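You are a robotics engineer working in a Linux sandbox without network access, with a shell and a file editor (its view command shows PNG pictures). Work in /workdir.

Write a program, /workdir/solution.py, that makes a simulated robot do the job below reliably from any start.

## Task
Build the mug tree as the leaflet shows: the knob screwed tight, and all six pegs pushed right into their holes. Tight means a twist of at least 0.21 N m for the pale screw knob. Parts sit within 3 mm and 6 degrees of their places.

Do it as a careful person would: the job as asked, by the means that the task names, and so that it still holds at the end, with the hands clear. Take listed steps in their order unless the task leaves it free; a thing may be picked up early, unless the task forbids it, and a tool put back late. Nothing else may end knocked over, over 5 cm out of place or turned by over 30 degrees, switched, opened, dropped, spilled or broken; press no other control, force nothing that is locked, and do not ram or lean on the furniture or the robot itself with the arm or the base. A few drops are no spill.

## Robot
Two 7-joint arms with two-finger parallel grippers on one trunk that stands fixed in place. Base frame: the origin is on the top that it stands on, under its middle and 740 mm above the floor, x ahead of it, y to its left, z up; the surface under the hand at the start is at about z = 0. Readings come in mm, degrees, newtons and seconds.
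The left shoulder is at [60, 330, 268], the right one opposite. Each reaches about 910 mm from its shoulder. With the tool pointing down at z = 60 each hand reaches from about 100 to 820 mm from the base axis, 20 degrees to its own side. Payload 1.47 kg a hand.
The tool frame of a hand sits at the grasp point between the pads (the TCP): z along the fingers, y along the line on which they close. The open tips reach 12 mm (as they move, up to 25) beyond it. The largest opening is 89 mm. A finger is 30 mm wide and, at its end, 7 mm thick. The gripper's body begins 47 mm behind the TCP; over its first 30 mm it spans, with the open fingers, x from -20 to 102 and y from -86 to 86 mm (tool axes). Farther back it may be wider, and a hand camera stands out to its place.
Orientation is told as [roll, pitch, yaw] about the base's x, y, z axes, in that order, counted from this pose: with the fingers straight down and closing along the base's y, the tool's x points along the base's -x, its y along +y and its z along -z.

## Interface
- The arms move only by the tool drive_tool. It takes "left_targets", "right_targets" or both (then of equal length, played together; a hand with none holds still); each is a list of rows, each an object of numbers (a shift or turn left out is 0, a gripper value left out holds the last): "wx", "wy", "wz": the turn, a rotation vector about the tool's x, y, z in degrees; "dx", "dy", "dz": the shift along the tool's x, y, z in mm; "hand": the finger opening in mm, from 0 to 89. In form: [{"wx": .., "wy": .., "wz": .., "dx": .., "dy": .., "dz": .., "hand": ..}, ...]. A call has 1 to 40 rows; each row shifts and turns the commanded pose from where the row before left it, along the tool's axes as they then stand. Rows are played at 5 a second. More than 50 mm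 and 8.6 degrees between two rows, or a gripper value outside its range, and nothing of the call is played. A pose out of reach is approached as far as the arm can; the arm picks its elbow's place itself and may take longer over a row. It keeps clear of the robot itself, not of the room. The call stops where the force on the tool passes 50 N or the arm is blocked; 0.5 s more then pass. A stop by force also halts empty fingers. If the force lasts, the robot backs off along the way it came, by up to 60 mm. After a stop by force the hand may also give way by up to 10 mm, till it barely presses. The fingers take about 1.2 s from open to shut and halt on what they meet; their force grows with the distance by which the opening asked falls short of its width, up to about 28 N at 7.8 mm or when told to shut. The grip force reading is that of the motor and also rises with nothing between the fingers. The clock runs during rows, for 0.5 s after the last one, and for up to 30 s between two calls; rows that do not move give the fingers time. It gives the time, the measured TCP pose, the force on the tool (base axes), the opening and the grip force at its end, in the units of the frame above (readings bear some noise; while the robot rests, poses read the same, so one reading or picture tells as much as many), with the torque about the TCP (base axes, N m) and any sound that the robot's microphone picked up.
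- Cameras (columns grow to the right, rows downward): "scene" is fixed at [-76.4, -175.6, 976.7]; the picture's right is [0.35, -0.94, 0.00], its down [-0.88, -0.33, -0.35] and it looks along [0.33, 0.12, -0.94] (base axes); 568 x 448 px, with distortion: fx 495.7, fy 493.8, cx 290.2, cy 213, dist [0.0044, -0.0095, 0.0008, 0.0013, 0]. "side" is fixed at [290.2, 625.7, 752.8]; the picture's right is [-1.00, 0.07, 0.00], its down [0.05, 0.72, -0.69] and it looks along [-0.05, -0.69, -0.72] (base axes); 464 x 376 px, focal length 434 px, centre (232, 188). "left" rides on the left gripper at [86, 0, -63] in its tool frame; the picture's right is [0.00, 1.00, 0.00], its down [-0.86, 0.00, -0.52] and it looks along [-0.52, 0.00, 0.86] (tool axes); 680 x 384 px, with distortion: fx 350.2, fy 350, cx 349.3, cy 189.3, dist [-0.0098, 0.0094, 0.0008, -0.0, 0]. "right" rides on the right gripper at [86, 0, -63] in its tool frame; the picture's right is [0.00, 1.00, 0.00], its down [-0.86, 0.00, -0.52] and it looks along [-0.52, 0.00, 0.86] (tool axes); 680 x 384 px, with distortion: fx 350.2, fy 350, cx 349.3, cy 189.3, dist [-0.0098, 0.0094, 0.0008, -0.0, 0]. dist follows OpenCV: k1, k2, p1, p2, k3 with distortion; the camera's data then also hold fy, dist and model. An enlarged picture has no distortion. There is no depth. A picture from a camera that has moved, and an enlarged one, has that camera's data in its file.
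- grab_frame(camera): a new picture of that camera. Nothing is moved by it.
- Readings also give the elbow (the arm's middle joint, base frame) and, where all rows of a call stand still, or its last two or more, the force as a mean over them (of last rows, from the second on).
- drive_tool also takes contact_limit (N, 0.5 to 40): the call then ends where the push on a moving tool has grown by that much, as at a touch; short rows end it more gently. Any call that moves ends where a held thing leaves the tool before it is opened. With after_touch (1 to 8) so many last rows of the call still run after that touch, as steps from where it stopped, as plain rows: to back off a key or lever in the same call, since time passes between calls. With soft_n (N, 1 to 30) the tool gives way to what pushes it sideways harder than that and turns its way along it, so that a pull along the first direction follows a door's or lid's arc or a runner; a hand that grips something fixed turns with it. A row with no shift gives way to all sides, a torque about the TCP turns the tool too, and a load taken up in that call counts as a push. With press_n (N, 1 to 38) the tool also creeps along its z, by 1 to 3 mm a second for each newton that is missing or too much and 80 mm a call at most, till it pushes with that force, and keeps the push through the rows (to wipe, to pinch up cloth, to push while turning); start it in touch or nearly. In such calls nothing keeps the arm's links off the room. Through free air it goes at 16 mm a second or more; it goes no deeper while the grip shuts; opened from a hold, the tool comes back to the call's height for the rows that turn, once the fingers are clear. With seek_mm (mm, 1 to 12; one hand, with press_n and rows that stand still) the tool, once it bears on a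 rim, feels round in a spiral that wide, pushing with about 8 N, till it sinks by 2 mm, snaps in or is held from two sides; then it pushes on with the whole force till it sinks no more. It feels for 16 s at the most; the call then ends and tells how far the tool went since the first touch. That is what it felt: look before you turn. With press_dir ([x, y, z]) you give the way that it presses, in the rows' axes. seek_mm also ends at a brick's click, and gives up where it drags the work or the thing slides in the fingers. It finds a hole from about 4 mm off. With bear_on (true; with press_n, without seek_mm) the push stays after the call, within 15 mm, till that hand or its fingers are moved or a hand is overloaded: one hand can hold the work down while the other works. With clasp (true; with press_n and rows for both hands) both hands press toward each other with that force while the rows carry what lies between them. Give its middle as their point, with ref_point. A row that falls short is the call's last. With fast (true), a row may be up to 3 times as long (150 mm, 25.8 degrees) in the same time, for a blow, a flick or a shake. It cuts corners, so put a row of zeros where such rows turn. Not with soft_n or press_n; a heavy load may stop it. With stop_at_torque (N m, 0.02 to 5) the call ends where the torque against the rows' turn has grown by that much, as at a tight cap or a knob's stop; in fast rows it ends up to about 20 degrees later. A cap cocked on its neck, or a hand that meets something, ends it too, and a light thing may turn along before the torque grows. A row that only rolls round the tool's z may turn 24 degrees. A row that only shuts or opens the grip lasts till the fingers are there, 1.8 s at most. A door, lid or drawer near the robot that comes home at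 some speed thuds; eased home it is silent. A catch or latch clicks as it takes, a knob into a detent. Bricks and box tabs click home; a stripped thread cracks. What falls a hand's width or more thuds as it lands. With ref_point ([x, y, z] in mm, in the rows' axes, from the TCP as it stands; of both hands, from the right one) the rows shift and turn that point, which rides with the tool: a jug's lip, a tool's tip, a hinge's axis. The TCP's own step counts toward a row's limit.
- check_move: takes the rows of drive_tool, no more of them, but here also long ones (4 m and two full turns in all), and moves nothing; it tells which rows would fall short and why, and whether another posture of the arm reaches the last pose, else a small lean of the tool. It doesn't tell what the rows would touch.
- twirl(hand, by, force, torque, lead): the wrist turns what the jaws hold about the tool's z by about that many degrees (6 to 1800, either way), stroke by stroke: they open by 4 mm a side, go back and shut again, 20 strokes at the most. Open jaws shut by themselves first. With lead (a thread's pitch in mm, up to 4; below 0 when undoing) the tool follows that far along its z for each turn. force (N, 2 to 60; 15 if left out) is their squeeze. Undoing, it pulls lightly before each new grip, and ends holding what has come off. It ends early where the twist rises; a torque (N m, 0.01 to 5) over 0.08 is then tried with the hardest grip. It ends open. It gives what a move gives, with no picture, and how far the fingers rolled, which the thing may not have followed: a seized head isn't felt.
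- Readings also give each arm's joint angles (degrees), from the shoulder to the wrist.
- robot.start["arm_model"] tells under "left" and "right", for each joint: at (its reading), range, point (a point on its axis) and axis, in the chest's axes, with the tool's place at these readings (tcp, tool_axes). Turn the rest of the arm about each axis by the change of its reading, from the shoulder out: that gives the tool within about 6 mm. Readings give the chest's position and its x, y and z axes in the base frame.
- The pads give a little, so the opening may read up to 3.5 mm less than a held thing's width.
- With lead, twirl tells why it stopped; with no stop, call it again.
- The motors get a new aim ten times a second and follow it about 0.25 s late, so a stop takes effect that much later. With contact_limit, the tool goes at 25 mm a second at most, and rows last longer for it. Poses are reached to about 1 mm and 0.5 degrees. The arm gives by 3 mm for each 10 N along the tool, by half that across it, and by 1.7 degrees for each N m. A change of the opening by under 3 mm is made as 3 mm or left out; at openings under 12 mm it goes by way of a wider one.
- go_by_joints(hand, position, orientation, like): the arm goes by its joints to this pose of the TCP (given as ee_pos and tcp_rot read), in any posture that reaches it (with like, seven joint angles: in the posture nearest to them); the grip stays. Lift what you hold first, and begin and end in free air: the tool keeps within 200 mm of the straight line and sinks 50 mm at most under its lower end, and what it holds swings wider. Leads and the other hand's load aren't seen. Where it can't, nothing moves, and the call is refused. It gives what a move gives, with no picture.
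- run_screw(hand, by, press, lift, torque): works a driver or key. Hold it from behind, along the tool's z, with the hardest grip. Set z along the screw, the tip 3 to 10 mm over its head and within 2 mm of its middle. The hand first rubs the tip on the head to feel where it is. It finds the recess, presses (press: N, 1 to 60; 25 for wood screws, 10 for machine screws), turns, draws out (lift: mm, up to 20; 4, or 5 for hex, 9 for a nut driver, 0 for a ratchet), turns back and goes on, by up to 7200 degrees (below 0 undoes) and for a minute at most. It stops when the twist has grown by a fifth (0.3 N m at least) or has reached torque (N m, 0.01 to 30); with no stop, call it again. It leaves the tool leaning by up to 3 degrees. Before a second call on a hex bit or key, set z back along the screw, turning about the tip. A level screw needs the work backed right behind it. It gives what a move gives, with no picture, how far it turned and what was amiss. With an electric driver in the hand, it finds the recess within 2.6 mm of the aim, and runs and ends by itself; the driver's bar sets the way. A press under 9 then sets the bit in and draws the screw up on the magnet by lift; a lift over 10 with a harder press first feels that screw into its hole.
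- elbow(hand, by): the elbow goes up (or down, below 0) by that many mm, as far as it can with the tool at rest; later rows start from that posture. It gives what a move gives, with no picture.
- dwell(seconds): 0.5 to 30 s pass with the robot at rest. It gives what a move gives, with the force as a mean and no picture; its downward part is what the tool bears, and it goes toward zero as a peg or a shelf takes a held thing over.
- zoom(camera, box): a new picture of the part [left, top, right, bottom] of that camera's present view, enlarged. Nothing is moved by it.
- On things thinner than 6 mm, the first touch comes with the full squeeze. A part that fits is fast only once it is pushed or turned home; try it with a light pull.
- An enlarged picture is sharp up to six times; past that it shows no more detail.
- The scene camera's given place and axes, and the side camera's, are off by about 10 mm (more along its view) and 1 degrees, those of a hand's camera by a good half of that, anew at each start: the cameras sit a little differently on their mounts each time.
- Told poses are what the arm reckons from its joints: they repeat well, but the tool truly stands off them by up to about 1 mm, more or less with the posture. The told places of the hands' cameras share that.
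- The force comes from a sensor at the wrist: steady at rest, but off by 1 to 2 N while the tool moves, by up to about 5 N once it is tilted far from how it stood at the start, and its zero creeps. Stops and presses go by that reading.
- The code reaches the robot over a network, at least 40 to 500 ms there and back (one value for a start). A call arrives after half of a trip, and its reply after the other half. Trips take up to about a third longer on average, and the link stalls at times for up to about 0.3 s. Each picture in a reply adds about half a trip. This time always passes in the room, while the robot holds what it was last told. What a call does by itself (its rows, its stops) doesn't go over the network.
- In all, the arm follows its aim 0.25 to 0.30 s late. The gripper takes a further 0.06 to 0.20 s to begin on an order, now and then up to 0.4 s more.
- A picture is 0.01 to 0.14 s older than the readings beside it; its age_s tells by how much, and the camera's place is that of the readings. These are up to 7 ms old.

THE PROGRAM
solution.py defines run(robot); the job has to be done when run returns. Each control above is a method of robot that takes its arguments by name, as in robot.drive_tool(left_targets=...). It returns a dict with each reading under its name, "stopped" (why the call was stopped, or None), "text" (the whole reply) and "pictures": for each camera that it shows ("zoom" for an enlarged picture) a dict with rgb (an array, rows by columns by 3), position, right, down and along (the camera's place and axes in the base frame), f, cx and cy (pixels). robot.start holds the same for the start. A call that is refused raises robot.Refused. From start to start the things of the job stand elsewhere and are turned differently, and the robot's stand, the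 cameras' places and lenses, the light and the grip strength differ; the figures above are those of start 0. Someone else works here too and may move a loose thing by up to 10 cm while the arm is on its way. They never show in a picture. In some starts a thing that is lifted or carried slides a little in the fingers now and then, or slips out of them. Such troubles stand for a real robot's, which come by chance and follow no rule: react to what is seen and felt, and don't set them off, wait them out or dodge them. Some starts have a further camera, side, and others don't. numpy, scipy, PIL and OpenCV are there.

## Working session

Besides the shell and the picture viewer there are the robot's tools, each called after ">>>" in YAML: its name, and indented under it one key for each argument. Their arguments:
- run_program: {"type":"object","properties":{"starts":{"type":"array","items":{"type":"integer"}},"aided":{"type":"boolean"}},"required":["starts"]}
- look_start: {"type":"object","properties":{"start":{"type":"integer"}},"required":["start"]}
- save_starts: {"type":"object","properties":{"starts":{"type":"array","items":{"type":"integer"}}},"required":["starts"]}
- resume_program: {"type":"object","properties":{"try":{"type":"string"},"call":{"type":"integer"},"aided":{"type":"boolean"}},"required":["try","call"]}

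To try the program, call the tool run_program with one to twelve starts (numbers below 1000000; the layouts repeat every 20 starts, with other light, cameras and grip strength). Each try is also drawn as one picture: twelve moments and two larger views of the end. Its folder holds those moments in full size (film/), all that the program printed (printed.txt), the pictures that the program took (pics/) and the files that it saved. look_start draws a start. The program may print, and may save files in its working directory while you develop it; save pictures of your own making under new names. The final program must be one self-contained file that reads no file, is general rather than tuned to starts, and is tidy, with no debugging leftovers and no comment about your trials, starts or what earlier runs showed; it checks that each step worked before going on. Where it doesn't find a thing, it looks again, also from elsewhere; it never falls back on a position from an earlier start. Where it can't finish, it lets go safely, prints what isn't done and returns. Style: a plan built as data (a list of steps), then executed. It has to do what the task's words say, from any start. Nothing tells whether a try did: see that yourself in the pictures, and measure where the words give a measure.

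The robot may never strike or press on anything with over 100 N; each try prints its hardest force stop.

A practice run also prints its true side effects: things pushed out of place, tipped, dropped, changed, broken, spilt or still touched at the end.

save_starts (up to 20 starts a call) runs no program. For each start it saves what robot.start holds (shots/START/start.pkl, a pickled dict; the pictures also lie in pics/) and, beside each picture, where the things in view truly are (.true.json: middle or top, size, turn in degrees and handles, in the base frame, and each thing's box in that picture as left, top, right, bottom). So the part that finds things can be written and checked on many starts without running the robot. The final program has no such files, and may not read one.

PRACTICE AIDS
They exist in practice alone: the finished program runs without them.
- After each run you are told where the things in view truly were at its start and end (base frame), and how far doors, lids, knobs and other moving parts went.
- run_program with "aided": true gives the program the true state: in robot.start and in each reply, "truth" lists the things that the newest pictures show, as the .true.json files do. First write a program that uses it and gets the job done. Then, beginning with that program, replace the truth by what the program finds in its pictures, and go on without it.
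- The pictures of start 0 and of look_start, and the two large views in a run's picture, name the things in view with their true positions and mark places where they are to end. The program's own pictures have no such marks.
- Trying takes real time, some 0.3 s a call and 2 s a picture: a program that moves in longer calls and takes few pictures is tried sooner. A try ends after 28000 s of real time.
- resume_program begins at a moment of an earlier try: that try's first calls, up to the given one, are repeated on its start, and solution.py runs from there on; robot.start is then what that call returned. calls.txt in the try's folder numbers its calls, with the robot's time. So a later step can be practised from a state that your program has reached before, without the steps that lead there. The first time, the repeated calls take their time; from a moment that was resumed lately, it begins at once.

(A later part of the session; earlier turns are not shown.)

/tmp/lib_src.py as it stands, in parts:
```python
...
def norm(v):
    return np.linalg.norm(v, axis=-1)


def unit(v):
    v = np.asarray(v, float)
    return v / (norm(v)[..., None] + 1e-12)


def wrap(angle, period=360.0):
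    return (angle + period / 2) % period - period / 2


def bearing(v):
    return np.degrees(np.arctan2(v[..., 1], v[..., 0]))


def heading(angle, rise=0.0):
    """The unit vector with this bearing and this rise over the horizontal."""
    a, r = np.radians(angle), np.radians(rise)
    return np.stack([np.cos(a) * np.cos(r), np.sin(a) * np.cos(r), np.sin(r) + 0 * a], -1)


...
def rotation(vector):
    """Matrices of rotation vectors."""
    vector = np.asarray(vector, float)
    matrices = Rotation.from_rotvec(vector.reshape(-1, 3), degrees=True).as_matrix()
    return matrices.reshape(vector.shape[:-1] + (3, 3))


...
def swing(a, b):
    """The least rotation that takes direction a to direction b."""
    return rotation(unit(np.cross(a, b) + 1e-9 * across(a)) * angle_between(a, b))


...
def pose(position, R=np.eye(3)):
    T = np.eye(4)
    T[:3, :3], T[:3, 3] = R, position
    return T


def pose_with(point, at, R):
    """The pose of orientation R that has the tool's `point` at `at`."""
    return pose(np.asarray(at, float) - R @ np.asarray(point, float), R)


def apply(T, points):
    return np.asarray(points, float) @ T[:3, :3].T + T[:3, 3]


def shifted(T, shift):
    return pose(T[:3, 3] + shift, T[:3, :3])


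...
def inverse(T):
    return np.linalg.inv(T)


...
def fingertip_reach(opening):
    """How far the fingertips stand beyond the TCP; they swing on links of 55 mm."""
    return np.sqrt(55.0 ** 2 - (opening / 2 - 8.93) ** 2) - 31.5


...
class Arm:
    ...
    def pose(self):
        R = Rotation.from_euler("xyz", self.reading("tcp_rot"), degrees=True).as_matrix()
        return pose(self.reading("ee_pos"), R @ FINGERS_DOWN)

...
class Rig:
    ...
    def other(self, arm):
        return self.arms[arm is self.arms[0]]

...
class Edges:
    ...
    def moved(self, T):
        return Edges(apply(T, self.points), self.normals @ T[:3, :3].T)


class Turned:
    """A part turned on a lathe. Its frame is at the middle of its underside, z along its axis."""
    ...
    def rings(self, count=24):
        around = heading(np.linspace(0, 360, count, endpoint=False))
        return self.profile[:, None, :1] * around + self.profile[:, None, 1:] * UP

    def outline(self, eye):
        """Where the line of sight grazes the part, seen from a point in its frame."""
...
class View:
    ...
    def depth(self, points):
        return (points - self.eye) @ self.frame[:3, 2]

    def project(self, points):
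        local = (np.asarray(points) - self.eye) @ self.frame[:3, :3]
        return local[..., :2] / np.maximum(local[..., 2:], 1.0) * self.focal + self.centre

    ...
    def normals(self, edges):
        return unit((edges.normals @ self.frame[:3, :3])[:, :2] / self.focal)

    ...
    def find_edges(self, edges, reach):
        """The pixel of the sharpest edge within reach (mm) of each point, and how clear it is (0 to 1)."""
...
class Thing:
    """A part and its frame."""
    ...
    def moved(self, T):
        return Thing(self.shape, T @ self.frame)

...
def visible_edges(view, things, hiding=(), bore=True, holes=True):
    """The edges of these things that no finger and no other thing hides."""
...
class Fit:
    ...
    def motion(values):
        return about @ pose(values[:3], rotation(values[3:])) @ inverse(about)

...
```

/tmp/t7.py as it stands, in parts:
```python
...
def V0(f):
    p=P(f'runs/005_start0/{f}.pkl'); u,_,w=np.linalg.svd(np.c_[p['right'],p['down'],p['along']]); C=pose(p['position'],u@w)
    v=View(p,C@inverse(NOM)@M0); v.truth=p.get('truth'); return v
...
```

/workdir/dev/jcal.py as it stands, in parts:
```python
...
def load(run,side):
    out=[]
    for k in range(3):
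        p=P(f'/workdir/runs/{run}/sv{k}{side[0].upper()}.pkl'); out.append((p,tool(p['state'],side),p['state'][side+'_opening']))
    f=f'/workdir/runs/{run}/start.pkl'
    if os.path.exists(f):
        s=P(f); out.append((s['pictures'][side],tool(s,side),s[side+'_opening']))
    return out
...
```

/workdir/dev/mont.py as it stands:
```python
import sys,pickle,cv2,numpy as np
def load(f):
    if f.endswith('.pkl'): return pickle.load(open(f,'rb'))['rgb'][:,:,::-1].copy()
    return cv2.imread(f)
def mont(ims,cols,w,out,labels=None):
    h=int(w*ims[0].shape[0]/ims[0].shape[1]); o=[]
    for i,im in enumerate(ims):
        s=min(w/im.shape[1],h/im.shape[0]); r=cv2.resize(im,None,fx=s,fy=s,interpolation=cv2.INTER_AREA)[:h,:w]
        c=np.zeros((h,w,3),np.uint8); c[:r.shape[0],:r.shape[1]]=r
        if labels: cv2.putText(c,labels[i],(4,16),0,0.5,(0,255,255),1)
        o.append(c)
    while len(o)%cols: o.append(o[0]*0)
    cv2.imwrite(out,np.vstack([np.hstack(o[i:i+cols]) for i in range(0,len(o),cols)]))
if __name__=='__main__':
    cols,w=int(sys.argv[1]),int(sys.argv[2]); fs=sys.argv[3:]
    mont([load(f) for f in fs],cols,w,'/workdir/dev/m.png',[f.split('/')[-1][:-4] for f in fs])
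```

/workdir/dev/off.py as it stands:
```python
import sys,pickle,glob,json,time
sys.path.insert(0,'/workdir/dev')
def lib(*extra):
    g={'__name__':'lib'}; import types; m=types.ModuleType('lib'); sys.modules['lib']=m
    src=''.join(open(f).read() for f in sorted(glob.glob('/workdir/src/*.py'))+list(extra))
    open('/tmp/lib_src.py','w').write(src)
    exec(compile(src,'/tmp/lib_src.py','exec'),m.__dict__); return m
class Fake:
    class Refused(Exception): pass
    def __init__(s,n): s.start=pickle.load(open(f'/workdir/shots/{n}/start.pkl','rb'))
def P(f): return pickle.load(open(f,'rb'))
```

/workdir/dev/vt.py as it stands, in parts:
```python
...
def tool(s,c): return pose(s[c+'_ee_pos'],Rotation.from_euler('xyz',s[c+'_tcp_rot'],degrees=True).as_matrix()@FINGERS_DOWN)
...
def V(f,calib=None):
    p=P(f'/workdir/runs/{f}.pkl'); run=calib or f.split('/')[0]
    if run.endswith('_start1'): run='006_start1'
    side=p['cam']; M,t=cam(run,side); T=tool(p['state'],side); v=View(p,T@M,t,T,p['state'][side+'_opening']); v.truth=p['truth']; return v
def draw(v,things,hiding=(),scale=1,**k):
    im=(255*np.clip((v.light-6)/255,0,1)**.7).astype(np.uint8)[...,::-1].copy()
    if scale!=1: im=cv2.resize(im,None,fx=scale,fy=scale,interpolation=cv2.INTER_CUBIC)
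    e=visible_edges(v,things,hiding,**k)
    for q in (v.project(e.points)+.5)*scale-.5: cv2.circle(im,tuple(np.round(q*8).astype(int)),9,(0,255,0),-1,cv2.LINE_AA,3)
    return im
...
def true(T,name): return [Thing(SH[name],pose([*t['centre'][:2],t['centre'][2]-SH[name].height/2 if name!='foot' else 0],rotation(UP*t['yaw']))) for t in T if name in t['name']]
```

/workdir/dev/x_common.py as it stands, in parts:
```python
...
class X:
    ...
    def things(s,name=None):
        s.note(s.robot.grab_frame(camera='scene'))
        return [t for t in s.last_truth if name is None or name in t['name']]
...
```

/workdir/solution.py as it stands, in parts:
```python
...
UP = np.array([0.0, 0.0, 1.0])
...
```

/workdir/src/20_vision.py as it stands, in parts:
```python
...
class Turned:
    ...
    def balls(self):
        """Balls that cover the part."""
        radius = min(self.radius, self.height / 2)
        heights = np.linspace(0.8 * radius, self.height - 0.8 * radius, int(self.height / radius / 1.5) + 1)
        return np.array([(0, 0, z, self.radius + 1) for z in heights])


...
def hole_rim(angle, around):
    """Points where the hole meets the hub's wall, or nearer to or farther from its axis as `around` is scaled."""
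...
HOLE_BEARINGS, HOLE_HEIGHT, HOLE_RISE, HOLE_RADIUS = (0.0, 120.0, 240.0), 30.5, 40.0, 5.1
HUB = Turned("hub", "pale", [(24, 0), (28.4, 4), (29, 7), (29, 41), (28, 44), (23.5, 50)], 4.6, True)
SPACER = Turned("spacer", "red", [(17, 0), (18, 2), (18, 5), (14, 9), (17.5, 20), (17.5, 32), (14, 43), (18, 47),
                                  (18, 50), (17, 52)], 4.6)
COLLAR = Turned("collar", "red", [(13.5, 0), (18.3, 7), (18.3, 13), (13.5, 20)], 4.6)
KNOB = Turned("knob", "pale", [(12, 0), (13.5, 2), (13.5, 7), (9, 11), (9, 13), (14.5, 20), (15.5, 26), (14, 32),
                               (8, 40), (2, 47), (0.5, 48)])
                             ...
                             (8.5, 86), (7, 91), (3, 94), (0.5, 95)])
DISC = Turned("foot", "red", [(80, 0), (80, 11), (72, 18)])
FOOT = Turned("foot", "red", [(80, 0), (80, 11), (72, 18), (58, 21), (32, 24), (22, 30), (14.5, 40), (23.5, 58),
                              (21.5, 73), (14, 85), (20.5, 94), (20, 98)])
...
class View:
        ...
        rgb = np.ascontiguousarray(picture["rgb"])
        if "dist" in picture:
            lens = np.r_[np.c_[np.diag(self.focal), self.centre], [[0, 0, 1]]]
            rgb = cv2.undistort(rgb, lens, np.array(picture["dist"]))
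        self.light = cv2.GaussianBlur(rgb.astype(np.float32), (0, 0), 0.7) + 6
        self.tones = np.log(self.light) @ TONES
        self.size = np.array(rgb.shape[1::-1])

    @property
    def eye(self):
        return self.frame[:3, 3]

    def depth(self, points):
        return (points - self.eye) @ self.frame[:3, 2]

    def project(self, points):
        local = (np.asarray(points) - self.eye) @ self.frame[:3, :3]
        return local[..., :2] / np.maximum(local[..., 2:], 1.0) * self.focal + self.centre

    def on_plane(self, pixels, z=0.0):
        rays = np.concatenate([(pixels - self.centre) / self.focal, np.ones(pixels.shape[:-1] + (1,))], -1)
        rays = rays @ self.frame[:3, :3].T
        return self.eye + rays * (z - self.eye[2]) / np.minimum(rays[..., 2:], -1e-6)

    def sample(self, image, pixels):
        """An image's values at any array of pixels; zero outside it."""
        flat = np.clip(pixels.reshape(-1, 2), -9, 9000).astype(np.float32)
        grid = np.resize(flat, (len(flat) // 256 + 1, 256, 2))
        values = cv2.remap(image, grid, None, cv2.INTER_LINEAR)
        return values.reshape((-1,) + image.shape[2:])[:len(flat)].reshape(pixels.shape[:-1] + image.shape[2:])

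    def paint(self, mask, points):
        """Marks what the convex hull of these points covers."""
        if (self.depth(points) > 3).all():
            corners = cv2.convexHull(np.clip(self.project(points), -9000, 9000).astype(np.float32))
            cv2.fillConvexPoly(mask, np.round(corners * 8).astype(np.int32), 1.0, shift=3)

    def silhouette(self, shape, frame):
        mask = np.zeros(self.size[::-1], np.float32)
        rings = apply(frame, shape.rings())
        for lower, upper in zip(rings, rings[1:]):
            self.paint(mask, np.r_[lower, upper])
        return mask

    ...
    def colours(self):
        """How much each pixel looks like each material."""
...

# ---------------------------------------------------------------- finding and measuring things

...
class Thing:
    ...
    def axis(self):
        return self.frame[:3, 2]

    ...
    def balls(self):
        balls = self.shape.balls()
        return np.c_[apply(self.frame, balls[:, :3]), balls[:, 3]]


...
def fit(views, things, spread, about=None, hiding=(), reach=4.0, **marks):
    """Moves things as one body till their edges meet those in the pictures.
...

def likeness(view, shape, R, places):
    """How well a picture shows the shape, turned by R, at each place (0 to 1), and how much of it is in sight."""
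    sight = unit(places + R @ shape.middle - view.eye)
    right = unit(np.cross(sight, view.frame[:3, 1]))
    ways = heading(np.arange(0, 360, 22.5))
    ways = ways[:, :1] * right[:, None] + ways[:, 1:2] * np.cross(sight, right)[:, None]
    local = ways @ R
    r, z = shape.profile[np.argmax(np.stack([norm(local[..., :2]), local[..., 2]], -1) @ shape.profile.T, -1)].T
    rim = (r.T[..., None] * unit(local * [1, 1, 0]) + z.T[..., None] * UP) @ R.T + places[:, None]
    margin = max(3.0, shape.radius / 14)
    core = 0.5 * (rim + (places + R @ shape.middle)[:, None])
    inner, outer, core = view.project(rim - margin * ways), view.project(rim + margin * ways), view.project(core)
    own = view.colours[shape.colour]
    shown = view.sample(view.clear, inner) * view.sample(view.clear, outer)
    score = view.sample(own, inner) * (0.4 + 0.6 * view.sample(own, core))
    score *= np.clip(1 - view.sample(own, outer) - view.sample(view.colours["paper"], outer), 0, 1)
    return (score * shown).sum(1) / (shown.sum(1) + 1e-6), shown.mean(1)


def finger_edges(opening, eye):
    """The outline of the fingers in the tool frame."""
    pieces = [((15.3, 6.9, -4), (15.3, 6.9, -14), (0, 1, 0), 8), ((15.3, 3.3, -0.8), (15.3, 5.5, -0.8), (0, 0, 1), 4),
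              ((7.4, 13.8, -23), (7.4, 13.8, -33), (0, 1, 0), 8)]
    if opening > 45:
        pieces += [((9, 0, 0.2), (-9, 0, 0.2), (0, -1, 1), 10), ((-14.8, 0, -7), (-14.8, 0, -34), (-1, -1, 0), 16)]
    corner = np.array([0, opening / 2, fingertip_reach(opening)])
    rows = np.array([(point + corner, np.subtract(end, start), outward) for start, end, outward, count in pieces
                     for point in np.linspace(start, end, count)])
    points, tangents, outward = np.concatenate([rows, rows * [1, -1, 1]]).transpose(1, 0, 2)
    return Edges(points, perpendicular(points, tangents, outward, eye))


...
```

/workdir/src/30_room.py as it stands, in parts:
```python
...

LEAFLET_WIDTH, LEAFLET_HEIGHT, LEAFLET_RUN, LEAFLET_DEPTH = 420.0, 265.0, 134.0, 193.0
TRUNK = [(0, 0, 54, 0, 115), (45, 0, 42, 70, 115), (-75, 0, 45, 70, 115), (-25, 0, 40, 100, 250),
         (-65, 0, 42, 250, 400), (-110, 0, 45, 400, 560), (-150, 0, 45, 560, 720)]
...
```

View /workdir/dev/m.png

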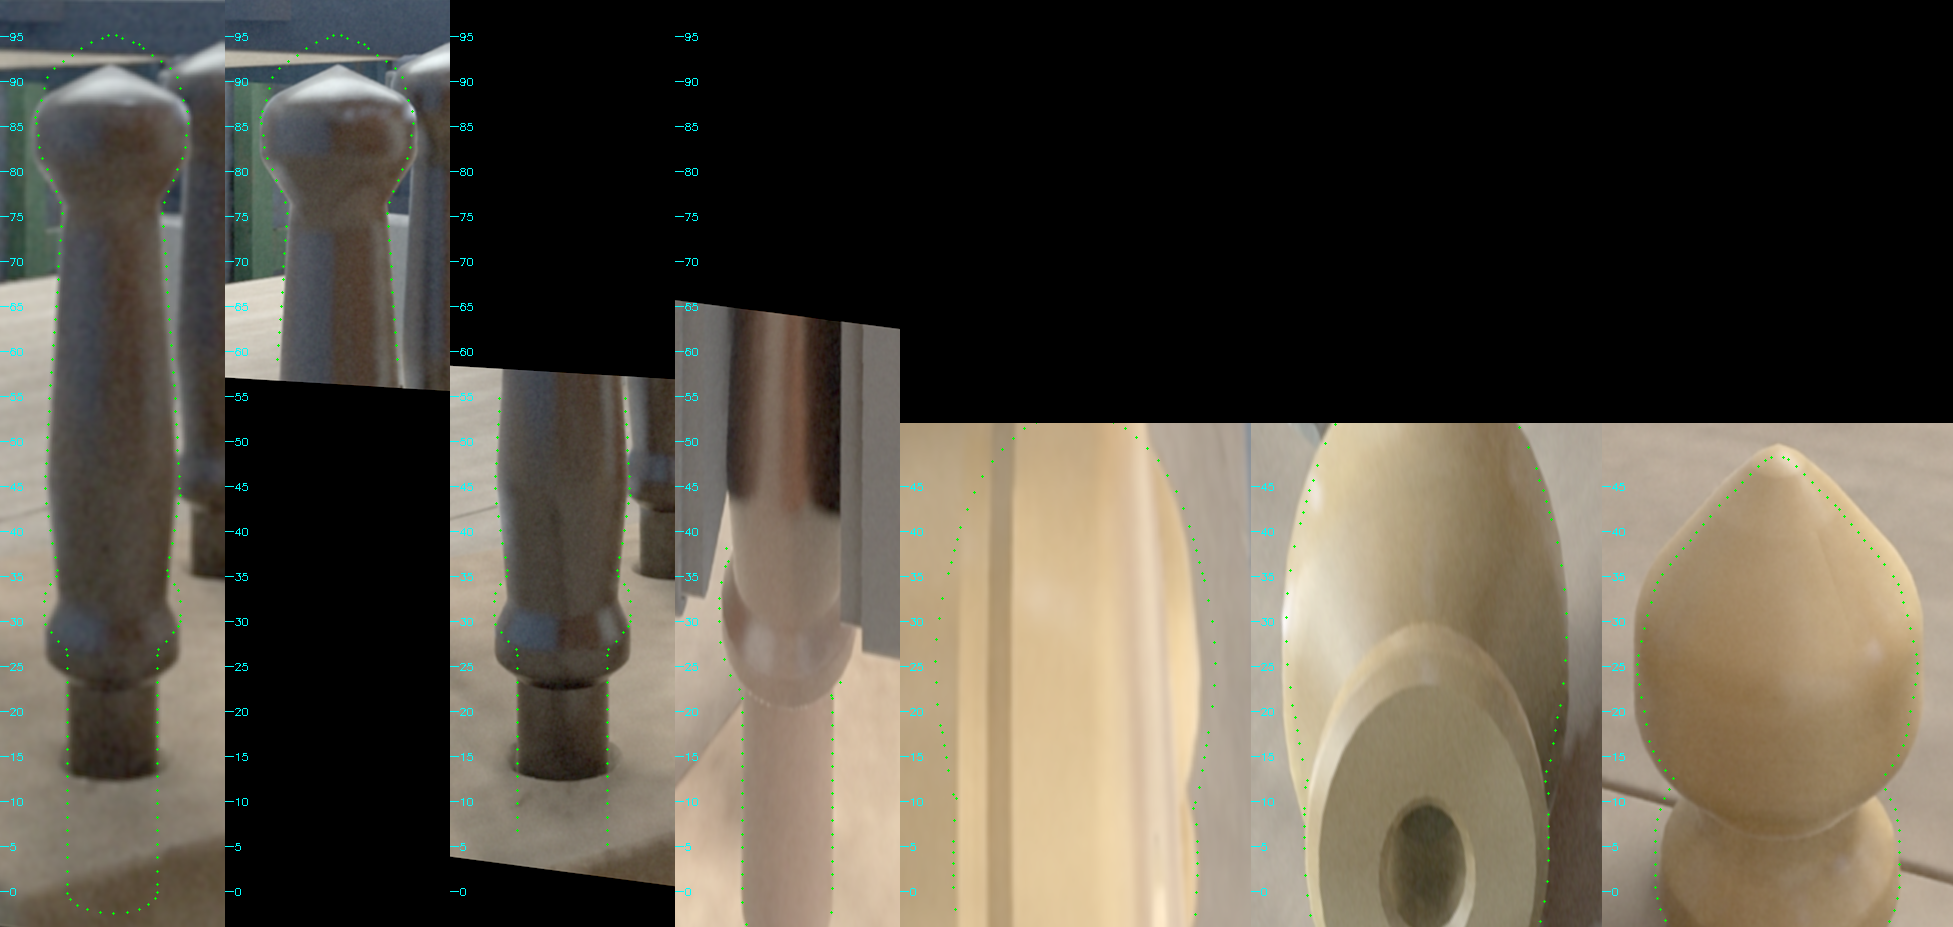

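```bash
cd /workdir && cat > dev/prof.py <<'EOF'
# refines a turned profile from pictures
import sys; sys.path.insert(0,'/workdir/dev')
from vt import *
from scipy.spatial import cKDTree
def refine(shape,items,free_z,rounds=(1.5,1.0,.7,.5),stiff=.4):
    """items: [view, frame, spread, hiding]"""
    prof=shape.profile.copy(); n=len(prof); fz=np.flatnonzero(free_z)
    for win in rounds:
        obs=[]
        for v,F,sp,hid in items:
            th=Thing(Turned('x',shape.colour,prof),F); e=visible_edges(v,[th],hid); q,w=v.find_edges(e,win); k=w>.3
            obs.append((q[k],w[k],apply(inverse(F),e.points[k])))
        def unpack(x):
            p=prof.copy(); p[:,0]+=x[:n]; p[fz,1]+=x[n:n+len(fz)]; d=x[n+len(fz):].reshape(-1,6)
            return p,[F@pose(a[:3]*np.sign(sp[:3]),rotation(a[3:]*np.sign(sp[3:]))) for (v,F,sp,h),a in zip(items,d)],d
        def res(x):
            p,Fs,d=unpack(x); sh=Turned('x',shape.colour,p); out=[x[:n+len(fz)]*stiff]
            for (v,_,sp,h),F,(q,w,loc),a in zip(items,Fs,obs,d):
                e=sh.outline(apply(inverse(F),v.eye)); _,i=cKDTree(e.points).query(loc); e=e[i].moved(F)
                out+=[((v.project(e.points)-q)*v.normals(e)).sum(1)*v.depth(e.points)/v.focal[0]*w*min(1,v.focal[0]/np.median(v.depth(e.points))/6),.3*a/np.maximum(sp,.01)]
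            return np.concatenate(out)
        x0=np.zeros(n+len(fz)+6*len(items))
        def jac(x):
            r=res(x); return np.array([(res(x+.05*np.eye(len(x))[k])-r)/.05 for k in range(len(x))]).T
        x=least_squares(res,x0,jac=jac,loss='soft_l1',f_scale=.15,max_nfev=6).x; prof,Fs,_=unpack(x)
        for it,F in zip(items,Fs): it[1]=F
    print([tuple(map(float,p)) for p in prof.round(1)]); return Turned('x',shape.colour,prof)
def crop(v,things,hiding=(),w=480,**k):
    px=v.project(apply(things[0].frame,things[0].shape.rings().reshape(-1,3))); lo=np.clip(px.min(0)-15,0,v.size-20).astype(int); hi=np.clip(px.max(0)+15,20,v.size).astype(int)
    s=min(4,w/max(hi-lo)); im=draw(v,things,hiding,s,**k); return im[int(lo[1]*s):int(hi[1]*s),int(lo[0]*s):int(hi[0]*s)]
def sheet(ims,cols=4,w=480):
    ims=[np.pad(i[:w,:w],((0,max(0,w-i.shape[0])),(0,max(0,w-i.shape[1])),(0,0))) for i in ims]; mont(ims,cols,w,'/workdir/dev/m.png')
EOF
cat > /tmp/t8.py <<'EOF'
import sys; sys.path[:0]=['/workdir/dev']
from prof import *
exec(open('/tmp/t7.py').read().split("if __name__")[0].split("import vt")[1])
K=Turned('knob','pale',[(11.5,0),(13,1.5),(13,4.5),(8.5,11),(12,15),(15.7,22),(15.7,29),(13.5,34),(7,42),(2.5,47),(0.5,48)])
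items=[]
for f in ('knob_side','knob_hover'): items.append([V('007_start1/'+f),pose([402,-168.1,0]),np.array([1,1,.5,0,0,0]),[]])
g=V('007_start1/knob_held')
for f in ('knob_held','knob_near','knob_on'):
    v=V('007_start1/'+f); tip=apply(v.tool,[0,0,fingertip_reach(31)]); items.append([v,pose(tip-UP*12),np.array([1,1,1,0,0,0]),[]])
items.append([V0('j_knob'),pose_with(K.middle,[418.11,-171.46,14.94],swing(UP,[.47,.88,.07])),np.array([2,2,2,3,3,0]),[]])
for it in items:
    it[1]=fit([it[0]],[Thing(K,it[1])],it[2]).motion@it[1]
K=refine(K,items,[0]+[1]*9+[0]); ims=[crop(v,[Thing(K,F)]) for v,F,_,_ in items]
print([F[:3,3] for v,F,_,_ in items],items[-1][1][:3,2])
G=Turned('peg','dark',[(4.6,0),(5,0.6),(5,27.5),(7.5,29.5),(7.5,33),(6,36.5),(7.25,49),(6.4,63),(5.4,79.5),(8.6,86),(8.6,90),(0.3,95)])
T=json.load(open(glob.glob('shots/0/pics/*scene*.true.json')[0])); T=T if isinstance(T,list) else T['things']
v=V0('j_peg'); pg=true(T,'mug peg'); pg.sort(key=lambda t:norm(v.project(t.middle)-v.size/2)); F=shifted(pg[0].frame,-UP*4)
items=[[V0(f),F,np.array([2,2,2,0,0,0]),[Thing(Turned('b','pale',[(20,0),(20,20)]),F)]] for f in ('j_peg','j_peghead','j_peglow')]
g=V('011_start1/peg_grip')
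for f in ('011_start1/peg_heldz','011_start1/ins_prez','011_start1/peg_held'):
    v=V(f); items.append([v,v.tool@inverse(g.tool)@pose([405.5,-249.5,8]),np.array([1,1,.3,1,1,0]),[]])
for it in items: it[1]=fit([it[0]],[Thing(G,it[1])],it[2],about=it[1],hiding=it[3]).motion@it[1]
G=refine(G,items,[0]+[1]*10+[0]); ims+=[crop(v,[Thing(G,F)],h) for v,F,_,h in items]
print([(inverse(v.tool)@F)[:3,2:].T for v,F,_,_ in items[3:]])
sheet(ims)
EOF
time python3 /tmp/t8.py
```

```text
[(11.7, 0.0), (13.2, 1.4), (12.9, 4.8), (8.5, 11.0), (12.1, 15.0), (15.8, 20.9), (15.9, 30.2), (14.9, 33.2), (7.4, 42.4), (2.5, 47.4), (0.5, 48.0)]
[array([ 402.67, -167.67,    1.23]), array([ 402.61, -167.84,    0.86]), array([ 402.2 , -168.74,   59.62]), array([354.98, -30.76, 287.26]), array([354.26, -30.6 , 279.43]), array([ 407.06, -194.97,   15.03])] [ 0.41  0.91 -0.01]
[(4.6, 0.0), (5.0, -0.1), (5.0, 27.7), (7.3, 29.7), (7.4, 32.7), (6.0, 35.6), (7.1, 49.1), (6.4, 63.0), (5.4, 79.5), (8.9, 85.0), (8.3, 90.9), (0.4, 95.0)]
[array([[-0.03, -0.  , -1.  ],
       [ 0.37,  0.47, 71.02]]), array([[-0.03, -0.  , -1.  ],
       [ 0.37,  0.4 , 70.94]]), array([[-0.03, -0.  , -1.  ],
       [ 0.12,  0.41, 71.29]])]
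real	0m16.520s
user	0m19.783s
sys	0m0.432s
```

View /workdir/dev/m.png

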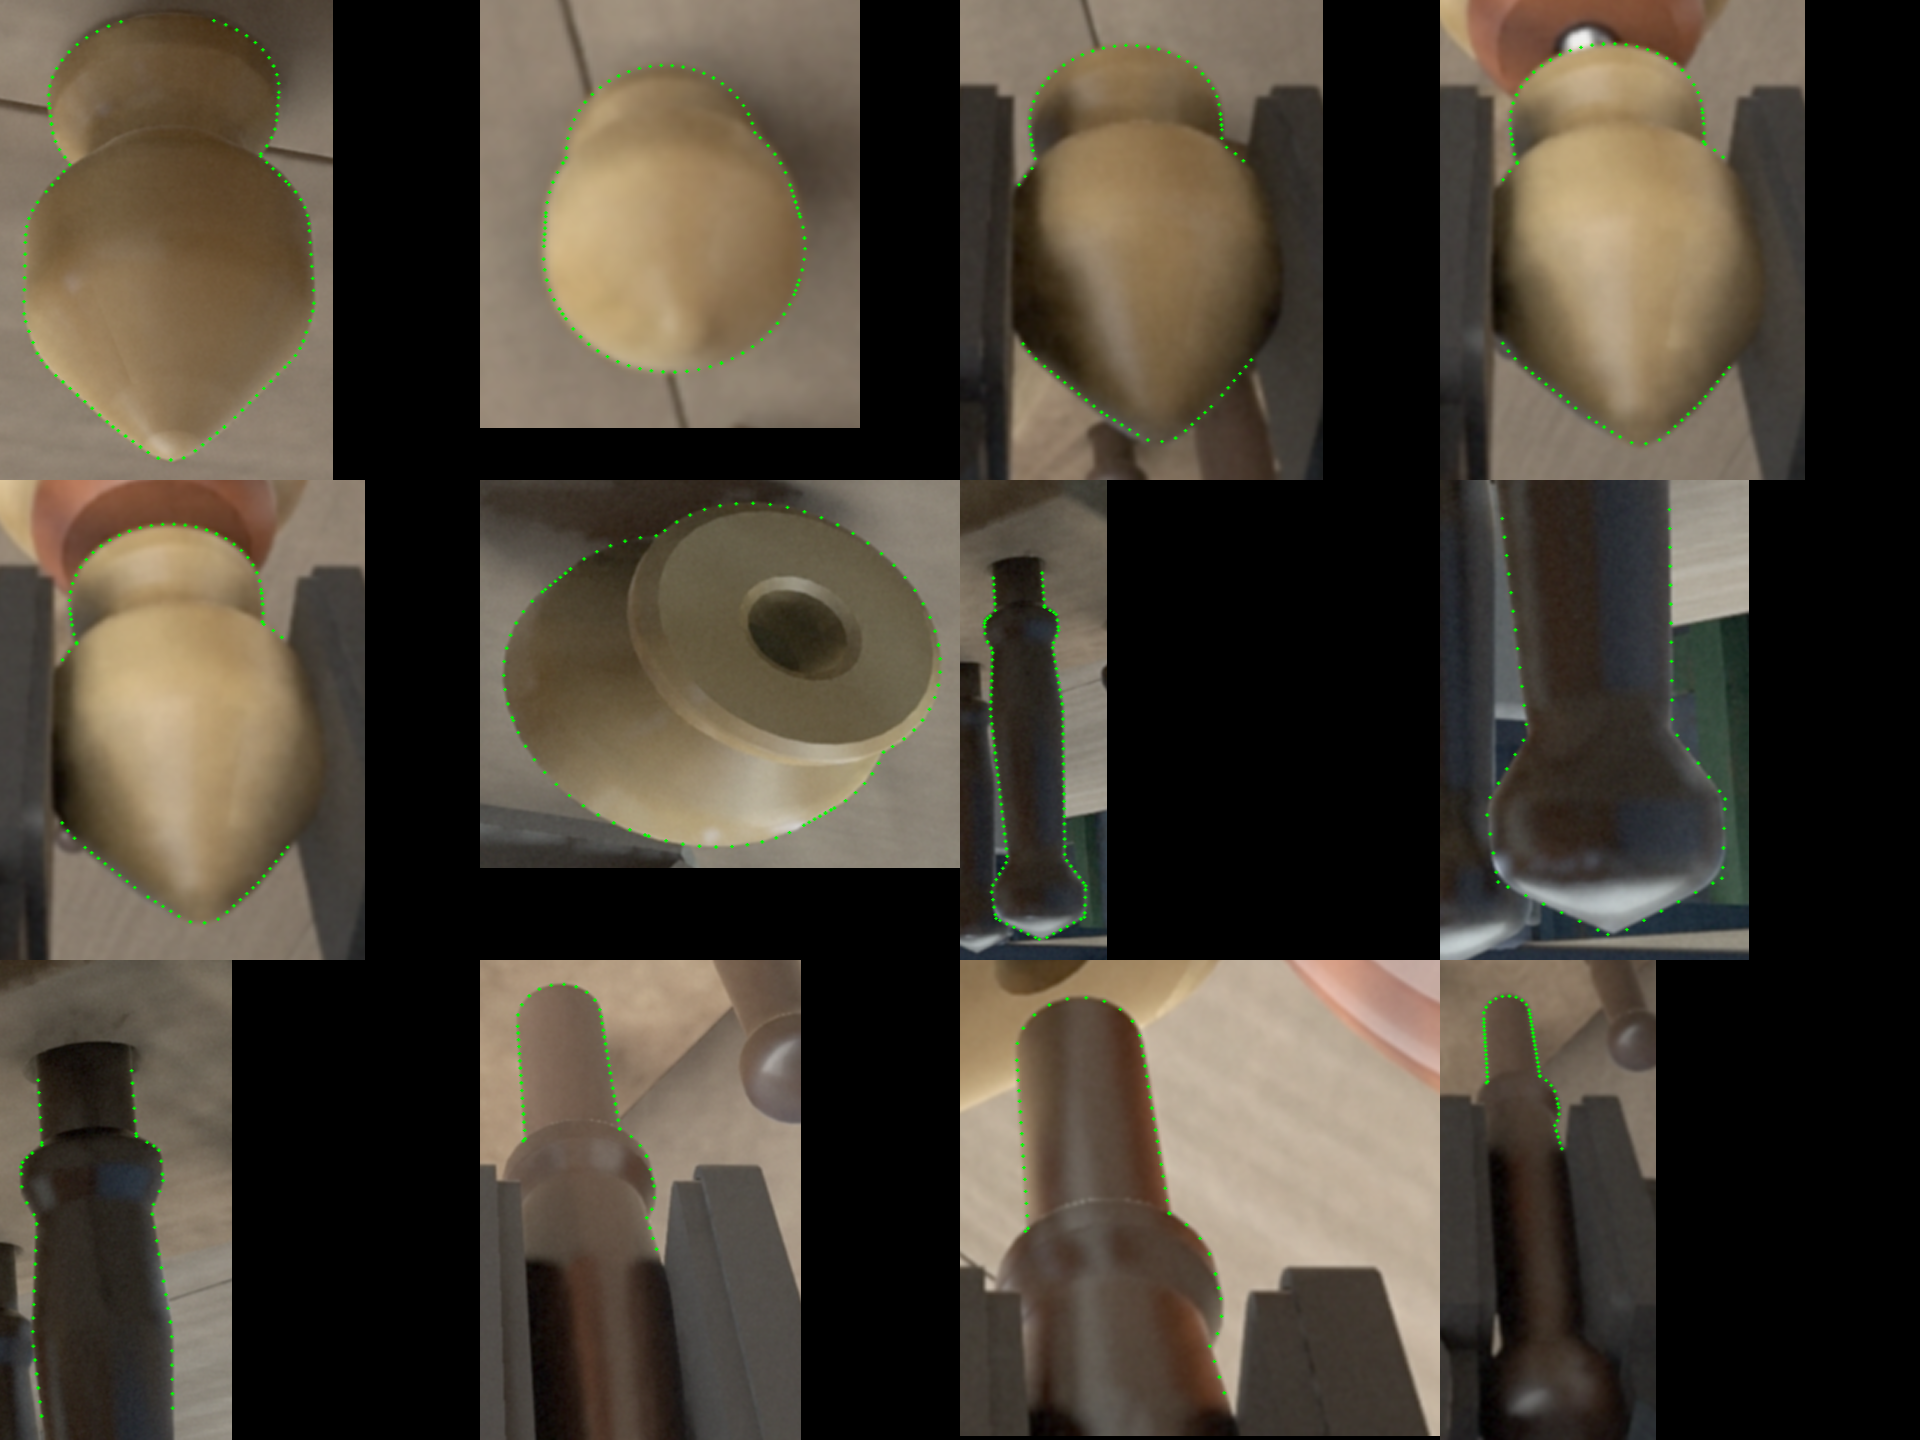

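```bash
cd /workdir && python3 - <<'EOF'
s=open('src/20_vision.py').read()
a=s.index('KNOB = Turned'); b=s.index('DISC = Turned')
s=s[:a]+'''KNOB = Turned("knob", "pale", [(11.7, 0), (13.1, 1.5), (13, 4.8), (8.5, 11), (12.1, 15), (15.7, 21), (15.7, 30),
                               (14.8, 33), (7.4, 42.4), (2.5, 47.2), (0.5, 48)])
PEG = Turned("peg", "dark", [(5, 0), (5, 27.7), (7.3, 29.7), (7.4, 32.7), (6, 35.6), (7.1, 49), (6.4, 63), (5.4, 79.5),
                             (8.6, 85), (8.5, 90.5), (0.4, 95)])
'''+s[b:]
a=s.index('def likeness'); b=s.index('def finger_edges')
s=s[:a]+s[b:]
s=s.replace('''    def silhouette(self''','''    def hide(self, balls):
        """Leaves out of account what these balls cover."""
        for ball in balls[self.depth(balls[:, :3]) > balls[:, 3]]:
            centre, size = self.project(ball[:3]), 1.15 * ball[3] * self.focal[0] / self.depth(ball[:3])
            cv2.circle(self.clear, np.clip(centre, -9000, 9000).astype(int).tolist(), int(size), 0.0, -1)

    def silhouette(self''')
s=s.replace('''    def paint(self, mask, points):''','''    def paint(self, mask, points, value=1.0):''').replace('astype(np.int32), 1.0, shift=3)','astype(np.int32), value, shift=3)')
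s=s.replace("# ---------------------------------------------------------------- finding and measuring things","# ---------------------------------------------------------------- measuring things")
open('src/20_vision.py','w').write(s)
EOF
cat > src/25_find.py <<'EOF'


# ---------------------------------------------------------------- finding things

WORK_AREA = ((-100.0, -620.0), (720.0, 640.0))
BLOCK_TOP, SOCKET_FLOOR = 28.0, 8.0
LEAFLET_WIDTH, LEAFLET_HEIGHT, LEAFLET_RUN, LEAFLET_DEPTH = 420.0, 265.0, 134.0, 193.0
LEAFLET_FACE = np.array([(run, side * LEAFLET_WIDTH / 2, z) for side in (-1, 1)
                         for run, z in ((0, 0), (LEAFLET_RUN, LEAFLET_HEIGHT))])


def grid(low, high, step):
    return np.array(list(itertools.product(*[np.arange(a, b + 1e-6, step) for a, b in zip(low, high)], [0.0])))


def table_tones(views):
    """The usual tones of the table in front of the robot, as this camera shows them."""
    places = grid((120, -300), (440, 400), 10)
    return np.median(np.concatenate([view.sample(view.tones, view.project(places))[view.shows(places)]
                                     for view in views]), 0)


def likeness(view, shape, R, places, floor=0.0):
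    """How well a picture shows the shape, turned by R, at each place (0 to 1), and how much of it is in sight.

    What is less than `floor` up the shape's axis is taken as hidden.
    """
    profile = shape.profile[shape.profile[:, 1] >= floor]
    middle = places + R @ shape.middle
    sight = unit(middle - view.eye)
    side = unit(np.cross(sight, R[:, 2]))
    ways = heading(np.arange(0, 360, 22.5))
    ways = ways[:, :1] * side[:, None] + ways[:, 1:2] * np.cross(sight, side)[:, None]
    local = ways @ R
    r, z = np.moveaxis(profile[np.argmax(np.stack([norm(local[..., :2]), local[..., 2]], -1) @ profile.T, -1)], -1, 0)
    rim = (r[..., None] * unit(local * [1, 1, 0]) + z[..., None] * UP) @ R.T + places[:, None]
    heights = np.tile(np.linspace(profile[0, 1], shape.height, 6)[1:-1], 2)
    flanks = side[:, None] * np.repeat([1, -1], 4)[:, None]
    spine = places[:, None] + heights[:, None] * R[:, 2]
    rim = np.concatenate([rim, spine + flanks * np.interp(heights, *profile.T[::-1])[:, None]], 1)
    core = np.concatenate([0.5 * (rim[:, :16] + middle[:, None]), spine], 1)
    step = np.concatenate([ways, flanks], 1) * max(3.0, shape.radius / 14)
    inner, outer, core = view.project(rim - step), view.project(rim + step), view.project(core)
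    weight = np.ones(rim.shape[:2])
    weight[:, 16:] = np.clip(shape.height * norm(np.cross(sight, R[:, 2])) / shape.radius / 2 - 0.7, 0, 2)[:, None]
    shown = view.sample(view.clear, inner) * view.sample(view.clear, outer) * weight
    own = view.colours[shape.colour]
    score = view.sample(own, inner) * (0.4 + 0.6 * view.sample(own, core)) * (1 - view.sample(own, outer))
    return (score * shown).sum(1) / (shown.sum(1) + 1e-6), shown.sum(1) / weight.sum(1)


def standing(shape):
    """The frame of the shape as it stands over the origin; pegs stand in the sockets of their block."""
    return pose(UP * SOCKET_FLOOR * (shape is PEG))


def lying(shape, yaw):
    """The frame of the shape as it lies with its middle over the origin."""
    return pose_with(shape.middle, UP * min(shape.radius, 7.8 if shape is PEG else 99), swing(UP, heading(yaw)))


def evidence(views, shape, frame, places):
    """How well all the pictures agree that the shape rests like this at each place."""
    floor = BLOCK_TOP - SOCKET_FLOOR if shape is PEG and frame[2, 2] > 0.9 else 0.0
    scores, shown = np.array([likeness(view, shape, frame[:3, :3], places + frame[:3, 3], floor)
                              for view in views]).transpose(1, 0, 2)
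    weights = np.clip(2 * shown - 0.6, 0, 1)
    return (scores * weights).sum(0) / (weights.sum(0) + 0.12), weights.sum(0)


def candidates(views, shape, frames, places, most):
    """The places and ways of resting at which the shape shows best, as pairs of score and thing."""
    middles = places + apply(frames[0], shape.middle)
    hits = sum(view.sample(view.colours[shape.colour] * view.clear, view.project(middles)) for view in views)
    places = places[hits > 0.4 * np.maximum(sum(view.shows(middles) for view in views), 1)]
    if not len(places):
        return []
    scores = np.array([evidence(views, shape, frame, places)[0] for frame in frames])
    best, found = scores.max(0), []
    while len(found) < most and best.max() > 0.2:
        k = np.argmax(best)
        found.append((best[k], Thing(shape, shifted(frames[np.argmax(scores[:, k])], places[k]))))
        best[norm(places - places[k]) < max(1.5 * shape.radius, 22)] = 0
    return found


def settle(views, thing, reach=4.0, hiding=()):
    """The thing where its edges show it to rest, and how well they agree."""
    spread = (reach, reach, 0, 0, 0, 0) if thing.upright else (reach, reach, 0, 0, 0, 8)
    found = fit(views, [thing], spread, hiding=[*hiding, *socket(thing)], reach=reach, holes=False)
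    return thing.moved(found.motion), found.agreement


def socket(thing):
    """The wood that hides the lower end of a peg that stands in its block."""
    stands = thing.shape is PEG and thing.upright
    return [Thing(Turned("block", "pale", [(12, 0), (12, BLOCK_TOP - SOCKET_FLOOR)]), thing.frame)] if stands else []


def find_parts(views, wanted, places, may_lie):
    """As many of each shape as are wanted and can be seen, each blot of colour taken for one thing only."""
    rated = []
    for shape, count in wanted.items():
        ways = [[standing(shape)]]
        if shape in may_lie:
            ways.append([lying(shape, yaw) for yaw in range(0, 360, 10 if shape is PEG else 20)])
        for frames in ways:
            for score, thing in candidates(views, shape, frames, places, count + 2):
                thing, agreement = settle(views, thing)
                rated.append((0.6 * score + 0.4 * agreement, thing))
    found = []
    for score, thing in sorted(rated, key=lambda pair: -pair[0]):
        alone = all(norm((thing.middle - other.middle)[:2]) > thing.shape.radius + other.shape.radius for other in found)
        if score > 0.42 and alone and sum(other.shape is thing.shape for other in found) < wanted[thing.shape]:
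            thing.score = score
            found.append(thing)
    return found


def find_foot(views):
    rated = []
    for score, disc in candidates(views, DISC, [np.eye(4)], grid(*WORK_AREA, 7), 3):
        foot, agreement = settle(views, Thing(FOOT, disc.frame), 7.0)
        rated.append((score + agreement, foot))
    score, foot = max(rated, key=lambda pair: pair[0], default=(0, None))
    return foot if score > 0.7 else None


def find_leaflet(views):
    """The frame of the leaflet's stand: at the middle of its front edge, x pointing away from the reader."""
    slope = unit([LEAFLET_RUN, 0, LEAFLET_HEIGHT])
    half = np.array([LEAFLET_WIDTH, np.hypot(LEAFLET_RUN, LEAFLET_HEIGHT)]) / 2
    border = np.array([point for s in np.linspace(-0.85, 0.85, 5) for end in (-1, 1) for point in ((s, end), (end, s))])
    papers = [cv2.morphologyEx(view.colours["paper"], cv2.MORPH_CLOSE, np.ones((9, 9))) for view in views]
    trials = [(yaw, grid((300, -200), (850, 750), 25)) for yaw in range(-75, 76, 7)]
    for margin in (25.0, 9.0):
        rated = []
        for yaw, places in trials:
            flat = [border * half + np.where(np.abs(border) == 1, border, 0) * way * margin for way in (-1, 1)]
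            inner, outer = ((points[:, :1] * [0, 1, 0] + (points[:, 1:] + half[1]) * slope) @ rotation(UP * yaw).T
                            + places[:, None] for points in flat)
            votes = 0
            for view, paper in zip(views, papers):
                a, b = view.project(inner), view.project(outer)
                votes += (view.sample(view.clear, a) * view.sample(view.clear, b)
                          * (view.sample(paper, a) * (1 - view.sample(paper, b)) - 0.3)).sum(1)
            rated.append((votes.max(), yaw, places[np.argmax(votes)]))
        votes, yaw, place = max(rated, key=lambda item: item[0])
        trials = [(yaw + turn, grid(place[:2] - 35, place[:2] + 35, 5)) for turn in range(-10, 11, 2)]
    return pose(place, rotation(UP * yaw)) if votes > 4 else None


def find_wall(views):
    """The brick wall behind the table, as the level unit vector toward it and its distance; or None."""
    points, votes = [], []
    for view in views:
        pixels = grid((4, 4), view.size - 5, 5)[:, :2]
        floor = view.on_plane(pixels)
        red, yellow, _ = (view.sample(view.tones, pixels) - view.table).T
        vote = view.sample(view.colours["red"], pixels) - 1.5 * (np.hypot(red, yellow) < 0.03)
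        points.append(floor)
        votes.append(vote * view.sample(view.clear, pixels) * (norm(floor - view.eye) < 3000))
    points, votes = np.concatenate(points), np.concatenate(votes)
    rated = []
    for way in heading(np.arange(-90, 91, 2.0)):
        beyond = np.cumsum(np.histogram(np.minimum(points @ way, 1499), 240, (300, 1500), weights=votes)[0][::-1])[::-1]
        rated.append((beyond.max(), way, 300 + 5.0 * np.argmax(beyond)))
    votes, way, distance = max(rated, key=lambda item: item[0])
    return (way, distance) if votes > 25 else None


def hole_yaw(views, hub, guess=None):
    """The hub turned so that its holes lie on the dark spots that the pictures show, and how dark those are."""
    turns = np.arange(-60, 60, 2.0) if guess is None else np.arange(-guess, guess + 1, 1.0)
    angles = (turns[:, None] + HOLE_BEARINGS).ravel()
    around = heading(np.arange(0, 360, 45.0))
    inner, outer = (apply(hub.frame, [hole_rim(angle, around * scale) for angle in angles]) for scale in (0.5, 1.6))
    votes = 0
    for view in views:
        bright = np.ascontiguousarray(view.tones[..., 2])
        a, b = view.project(inner), view.project(outer)
        facing = np.sum(unit(view.eye - inner.mean(1)) * (heading(angles) @ hub.frame[:3, :3].T), 1)
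        darker = np.clip(view.sample(bright, b) - view.sample(bright, a), -0.5, 0.7) * view.sample(view.clear, b)
        votes += ((np.median(darker, 1) + darker.mean(1)) / 2 * np.clip(5 * facing - 0.5, 0, 1)).reshape(-1, 3).sum(1)
    return Thing(HUB, hub.frame @ pose(np.zeros(3), rotation(UP * turns[np.argmax(votes)]))), votes.max()
EOF
python3 - <<'EOF'
s=open('/workdir/src/20_vision.py').read()
s=s.replace('''    def paint(self''','''    def shows(self, points):
        return (self.sample(self.clear, self.project(points)) > 0.9) & (self.depth(points) > 20)

    def paint(self''')
s=s.replace('''    @property
    def middle(self):''','''    @property
    def upright(self):
        return abs(self.axis[2]) > 0.9

    @property
    def middle(self):''')
open('/workdir/src/20_vision.py','w').write(s)
s=open('/workdir/src/30_room.py').read()
s=s.replace("LEAFLET_WIDTH, LEAFLET_HEIGHT, LEAFLET_RUN, LEAFLET_DEPTH = 420.0, 265.0, 134.0, 193.0\n","")
open('/workdir/src/30_room.py','w').write(s)
EOF
cat > /tmp/t9.py <<'EOF'
import sys; sys.path[:0]=['/workdir/dev']
from vt import *
for run in ['010_start20','010_start24','010_start26','010_start31','010_start33','010_start34','006_start1']:
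    views=[V(f'{run}/sv{k}{s}') for k in range(3) for s in 'LR']; T={}
    for v in views:
        for t in v.truth: T[tuple(t['centre'])]=t
    T=list(T.values()); t0=time.time()
    lf=find_leaflet(views); tl=[t for t in T if 'leaf' in t['name']][0]; tf=pose([*tl['centre'][:2],0],rotation(UP*(tl['yaw']+90)))@pose([-96.5,0,0])
    print(run,'leaflet err',(lf-tf)[:2,3],round(bearing(lf[:,0])-bearing(tf[:,0])),'%.1fs'%(time.time()-t0),end=' '); t0=time.time()
    w=find_wall(views); print('wall',w and (round(bearing(w[0])),w[1]),'%.1fs'%(time.time()-t0),end=' '); t0=time.time()
    for v in views: v.paint(v.clear,apply(lf,LEAFLET_FACE),0.)
    f=find_foot(views); print('foot',(f.place-true(T,'foot')[0].place)[:2],'%.1fs'%(time.time()-t0)); t0=time.time()
    pl=grid(*WORK_AREA,4); pl=pl[norm(pl-f.place)>85]
    if w: pl=pl[pl@w[0]<w[1]-10]
    for lie in ({KNOB},{KNOB,HUB,SPACER,COLLAR,PEG})[:1+('all' in sys.argv)]:
        F=find_parts(views,{HUB:3,SPACER:2,COLLAR:2,KNOB:2,PEG:8},pl,lie); out=[]
        for th in F:
            t=min(T,key=lambda t:norm(np.array(t['centre'][:2])-th.middle[:2])); d=norm(np.array(t['centre'][:2])-th.middle[:2]); ok=th.shape.name in t['name'].split()[-1] and d<8 and th.upright==(t['tilt']==0)
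            x=''
            if ok and th.shape is HUB: h,q=hole_yaw(views,th); x=' y%d/%.1f'%(wrap(h.yaw-t['yaw'],120),q)
            if ok and not th.upright: x=' ax%d'%wrap(bearing(th.axis)-t['yaw'])
            out.append(f"{th.shape.name[:3]} {th.score:.2f} "+(f"{d:.1f}{x}" if ok else f"WRONG{th.middle.round()}"))
        print('   ',' | '.join(out),'%.1fs'%(time.time()-t0))
EOF
python3 /tmp/t9.py
```

```text
010_start20 leaflet err [0.49 0.32] -1 0.3s wall (0, np.float64(745.0)) 0.1s foot [-1.2  -2.32] 0.1s
    peg 0.79 0.2 | peg 0.78 0.9 | peg 0.77 0.7 | peg 0.77 WRONG[113. 623.  56.] | hub 0.76 1.0 y1/0.7 | spa 0.75 2.1 | peg 0.72 0.2 | col 0.70 2.0 | peg 0.67 0.8 | peg 0.66 1.0 | kno 0.62 0.6 ax179 | hub 0.54 1.4 y1/1.4 | peg 0.52 WRONG[529. 620.  56.] | spa 0.49 WRONG[ 558. -579.   26.] 2.9sTraceback (most recent call last):
  File "/tmp/t9.py", line 8, in <module>
    lf=find_leaflet(views); tl=[t for t in T if 'leaf' in t['name']][0]; tf=pose([*tl['centre'][:2],0],rotation(UP*(tl['yaw']+90)))@pose([-96.5,0,0])
                               ~~~~~~~~~~~~~~~~~~~~~~~~~~~~~~~~~~~~~^^^
IndexError: list index out of range
```

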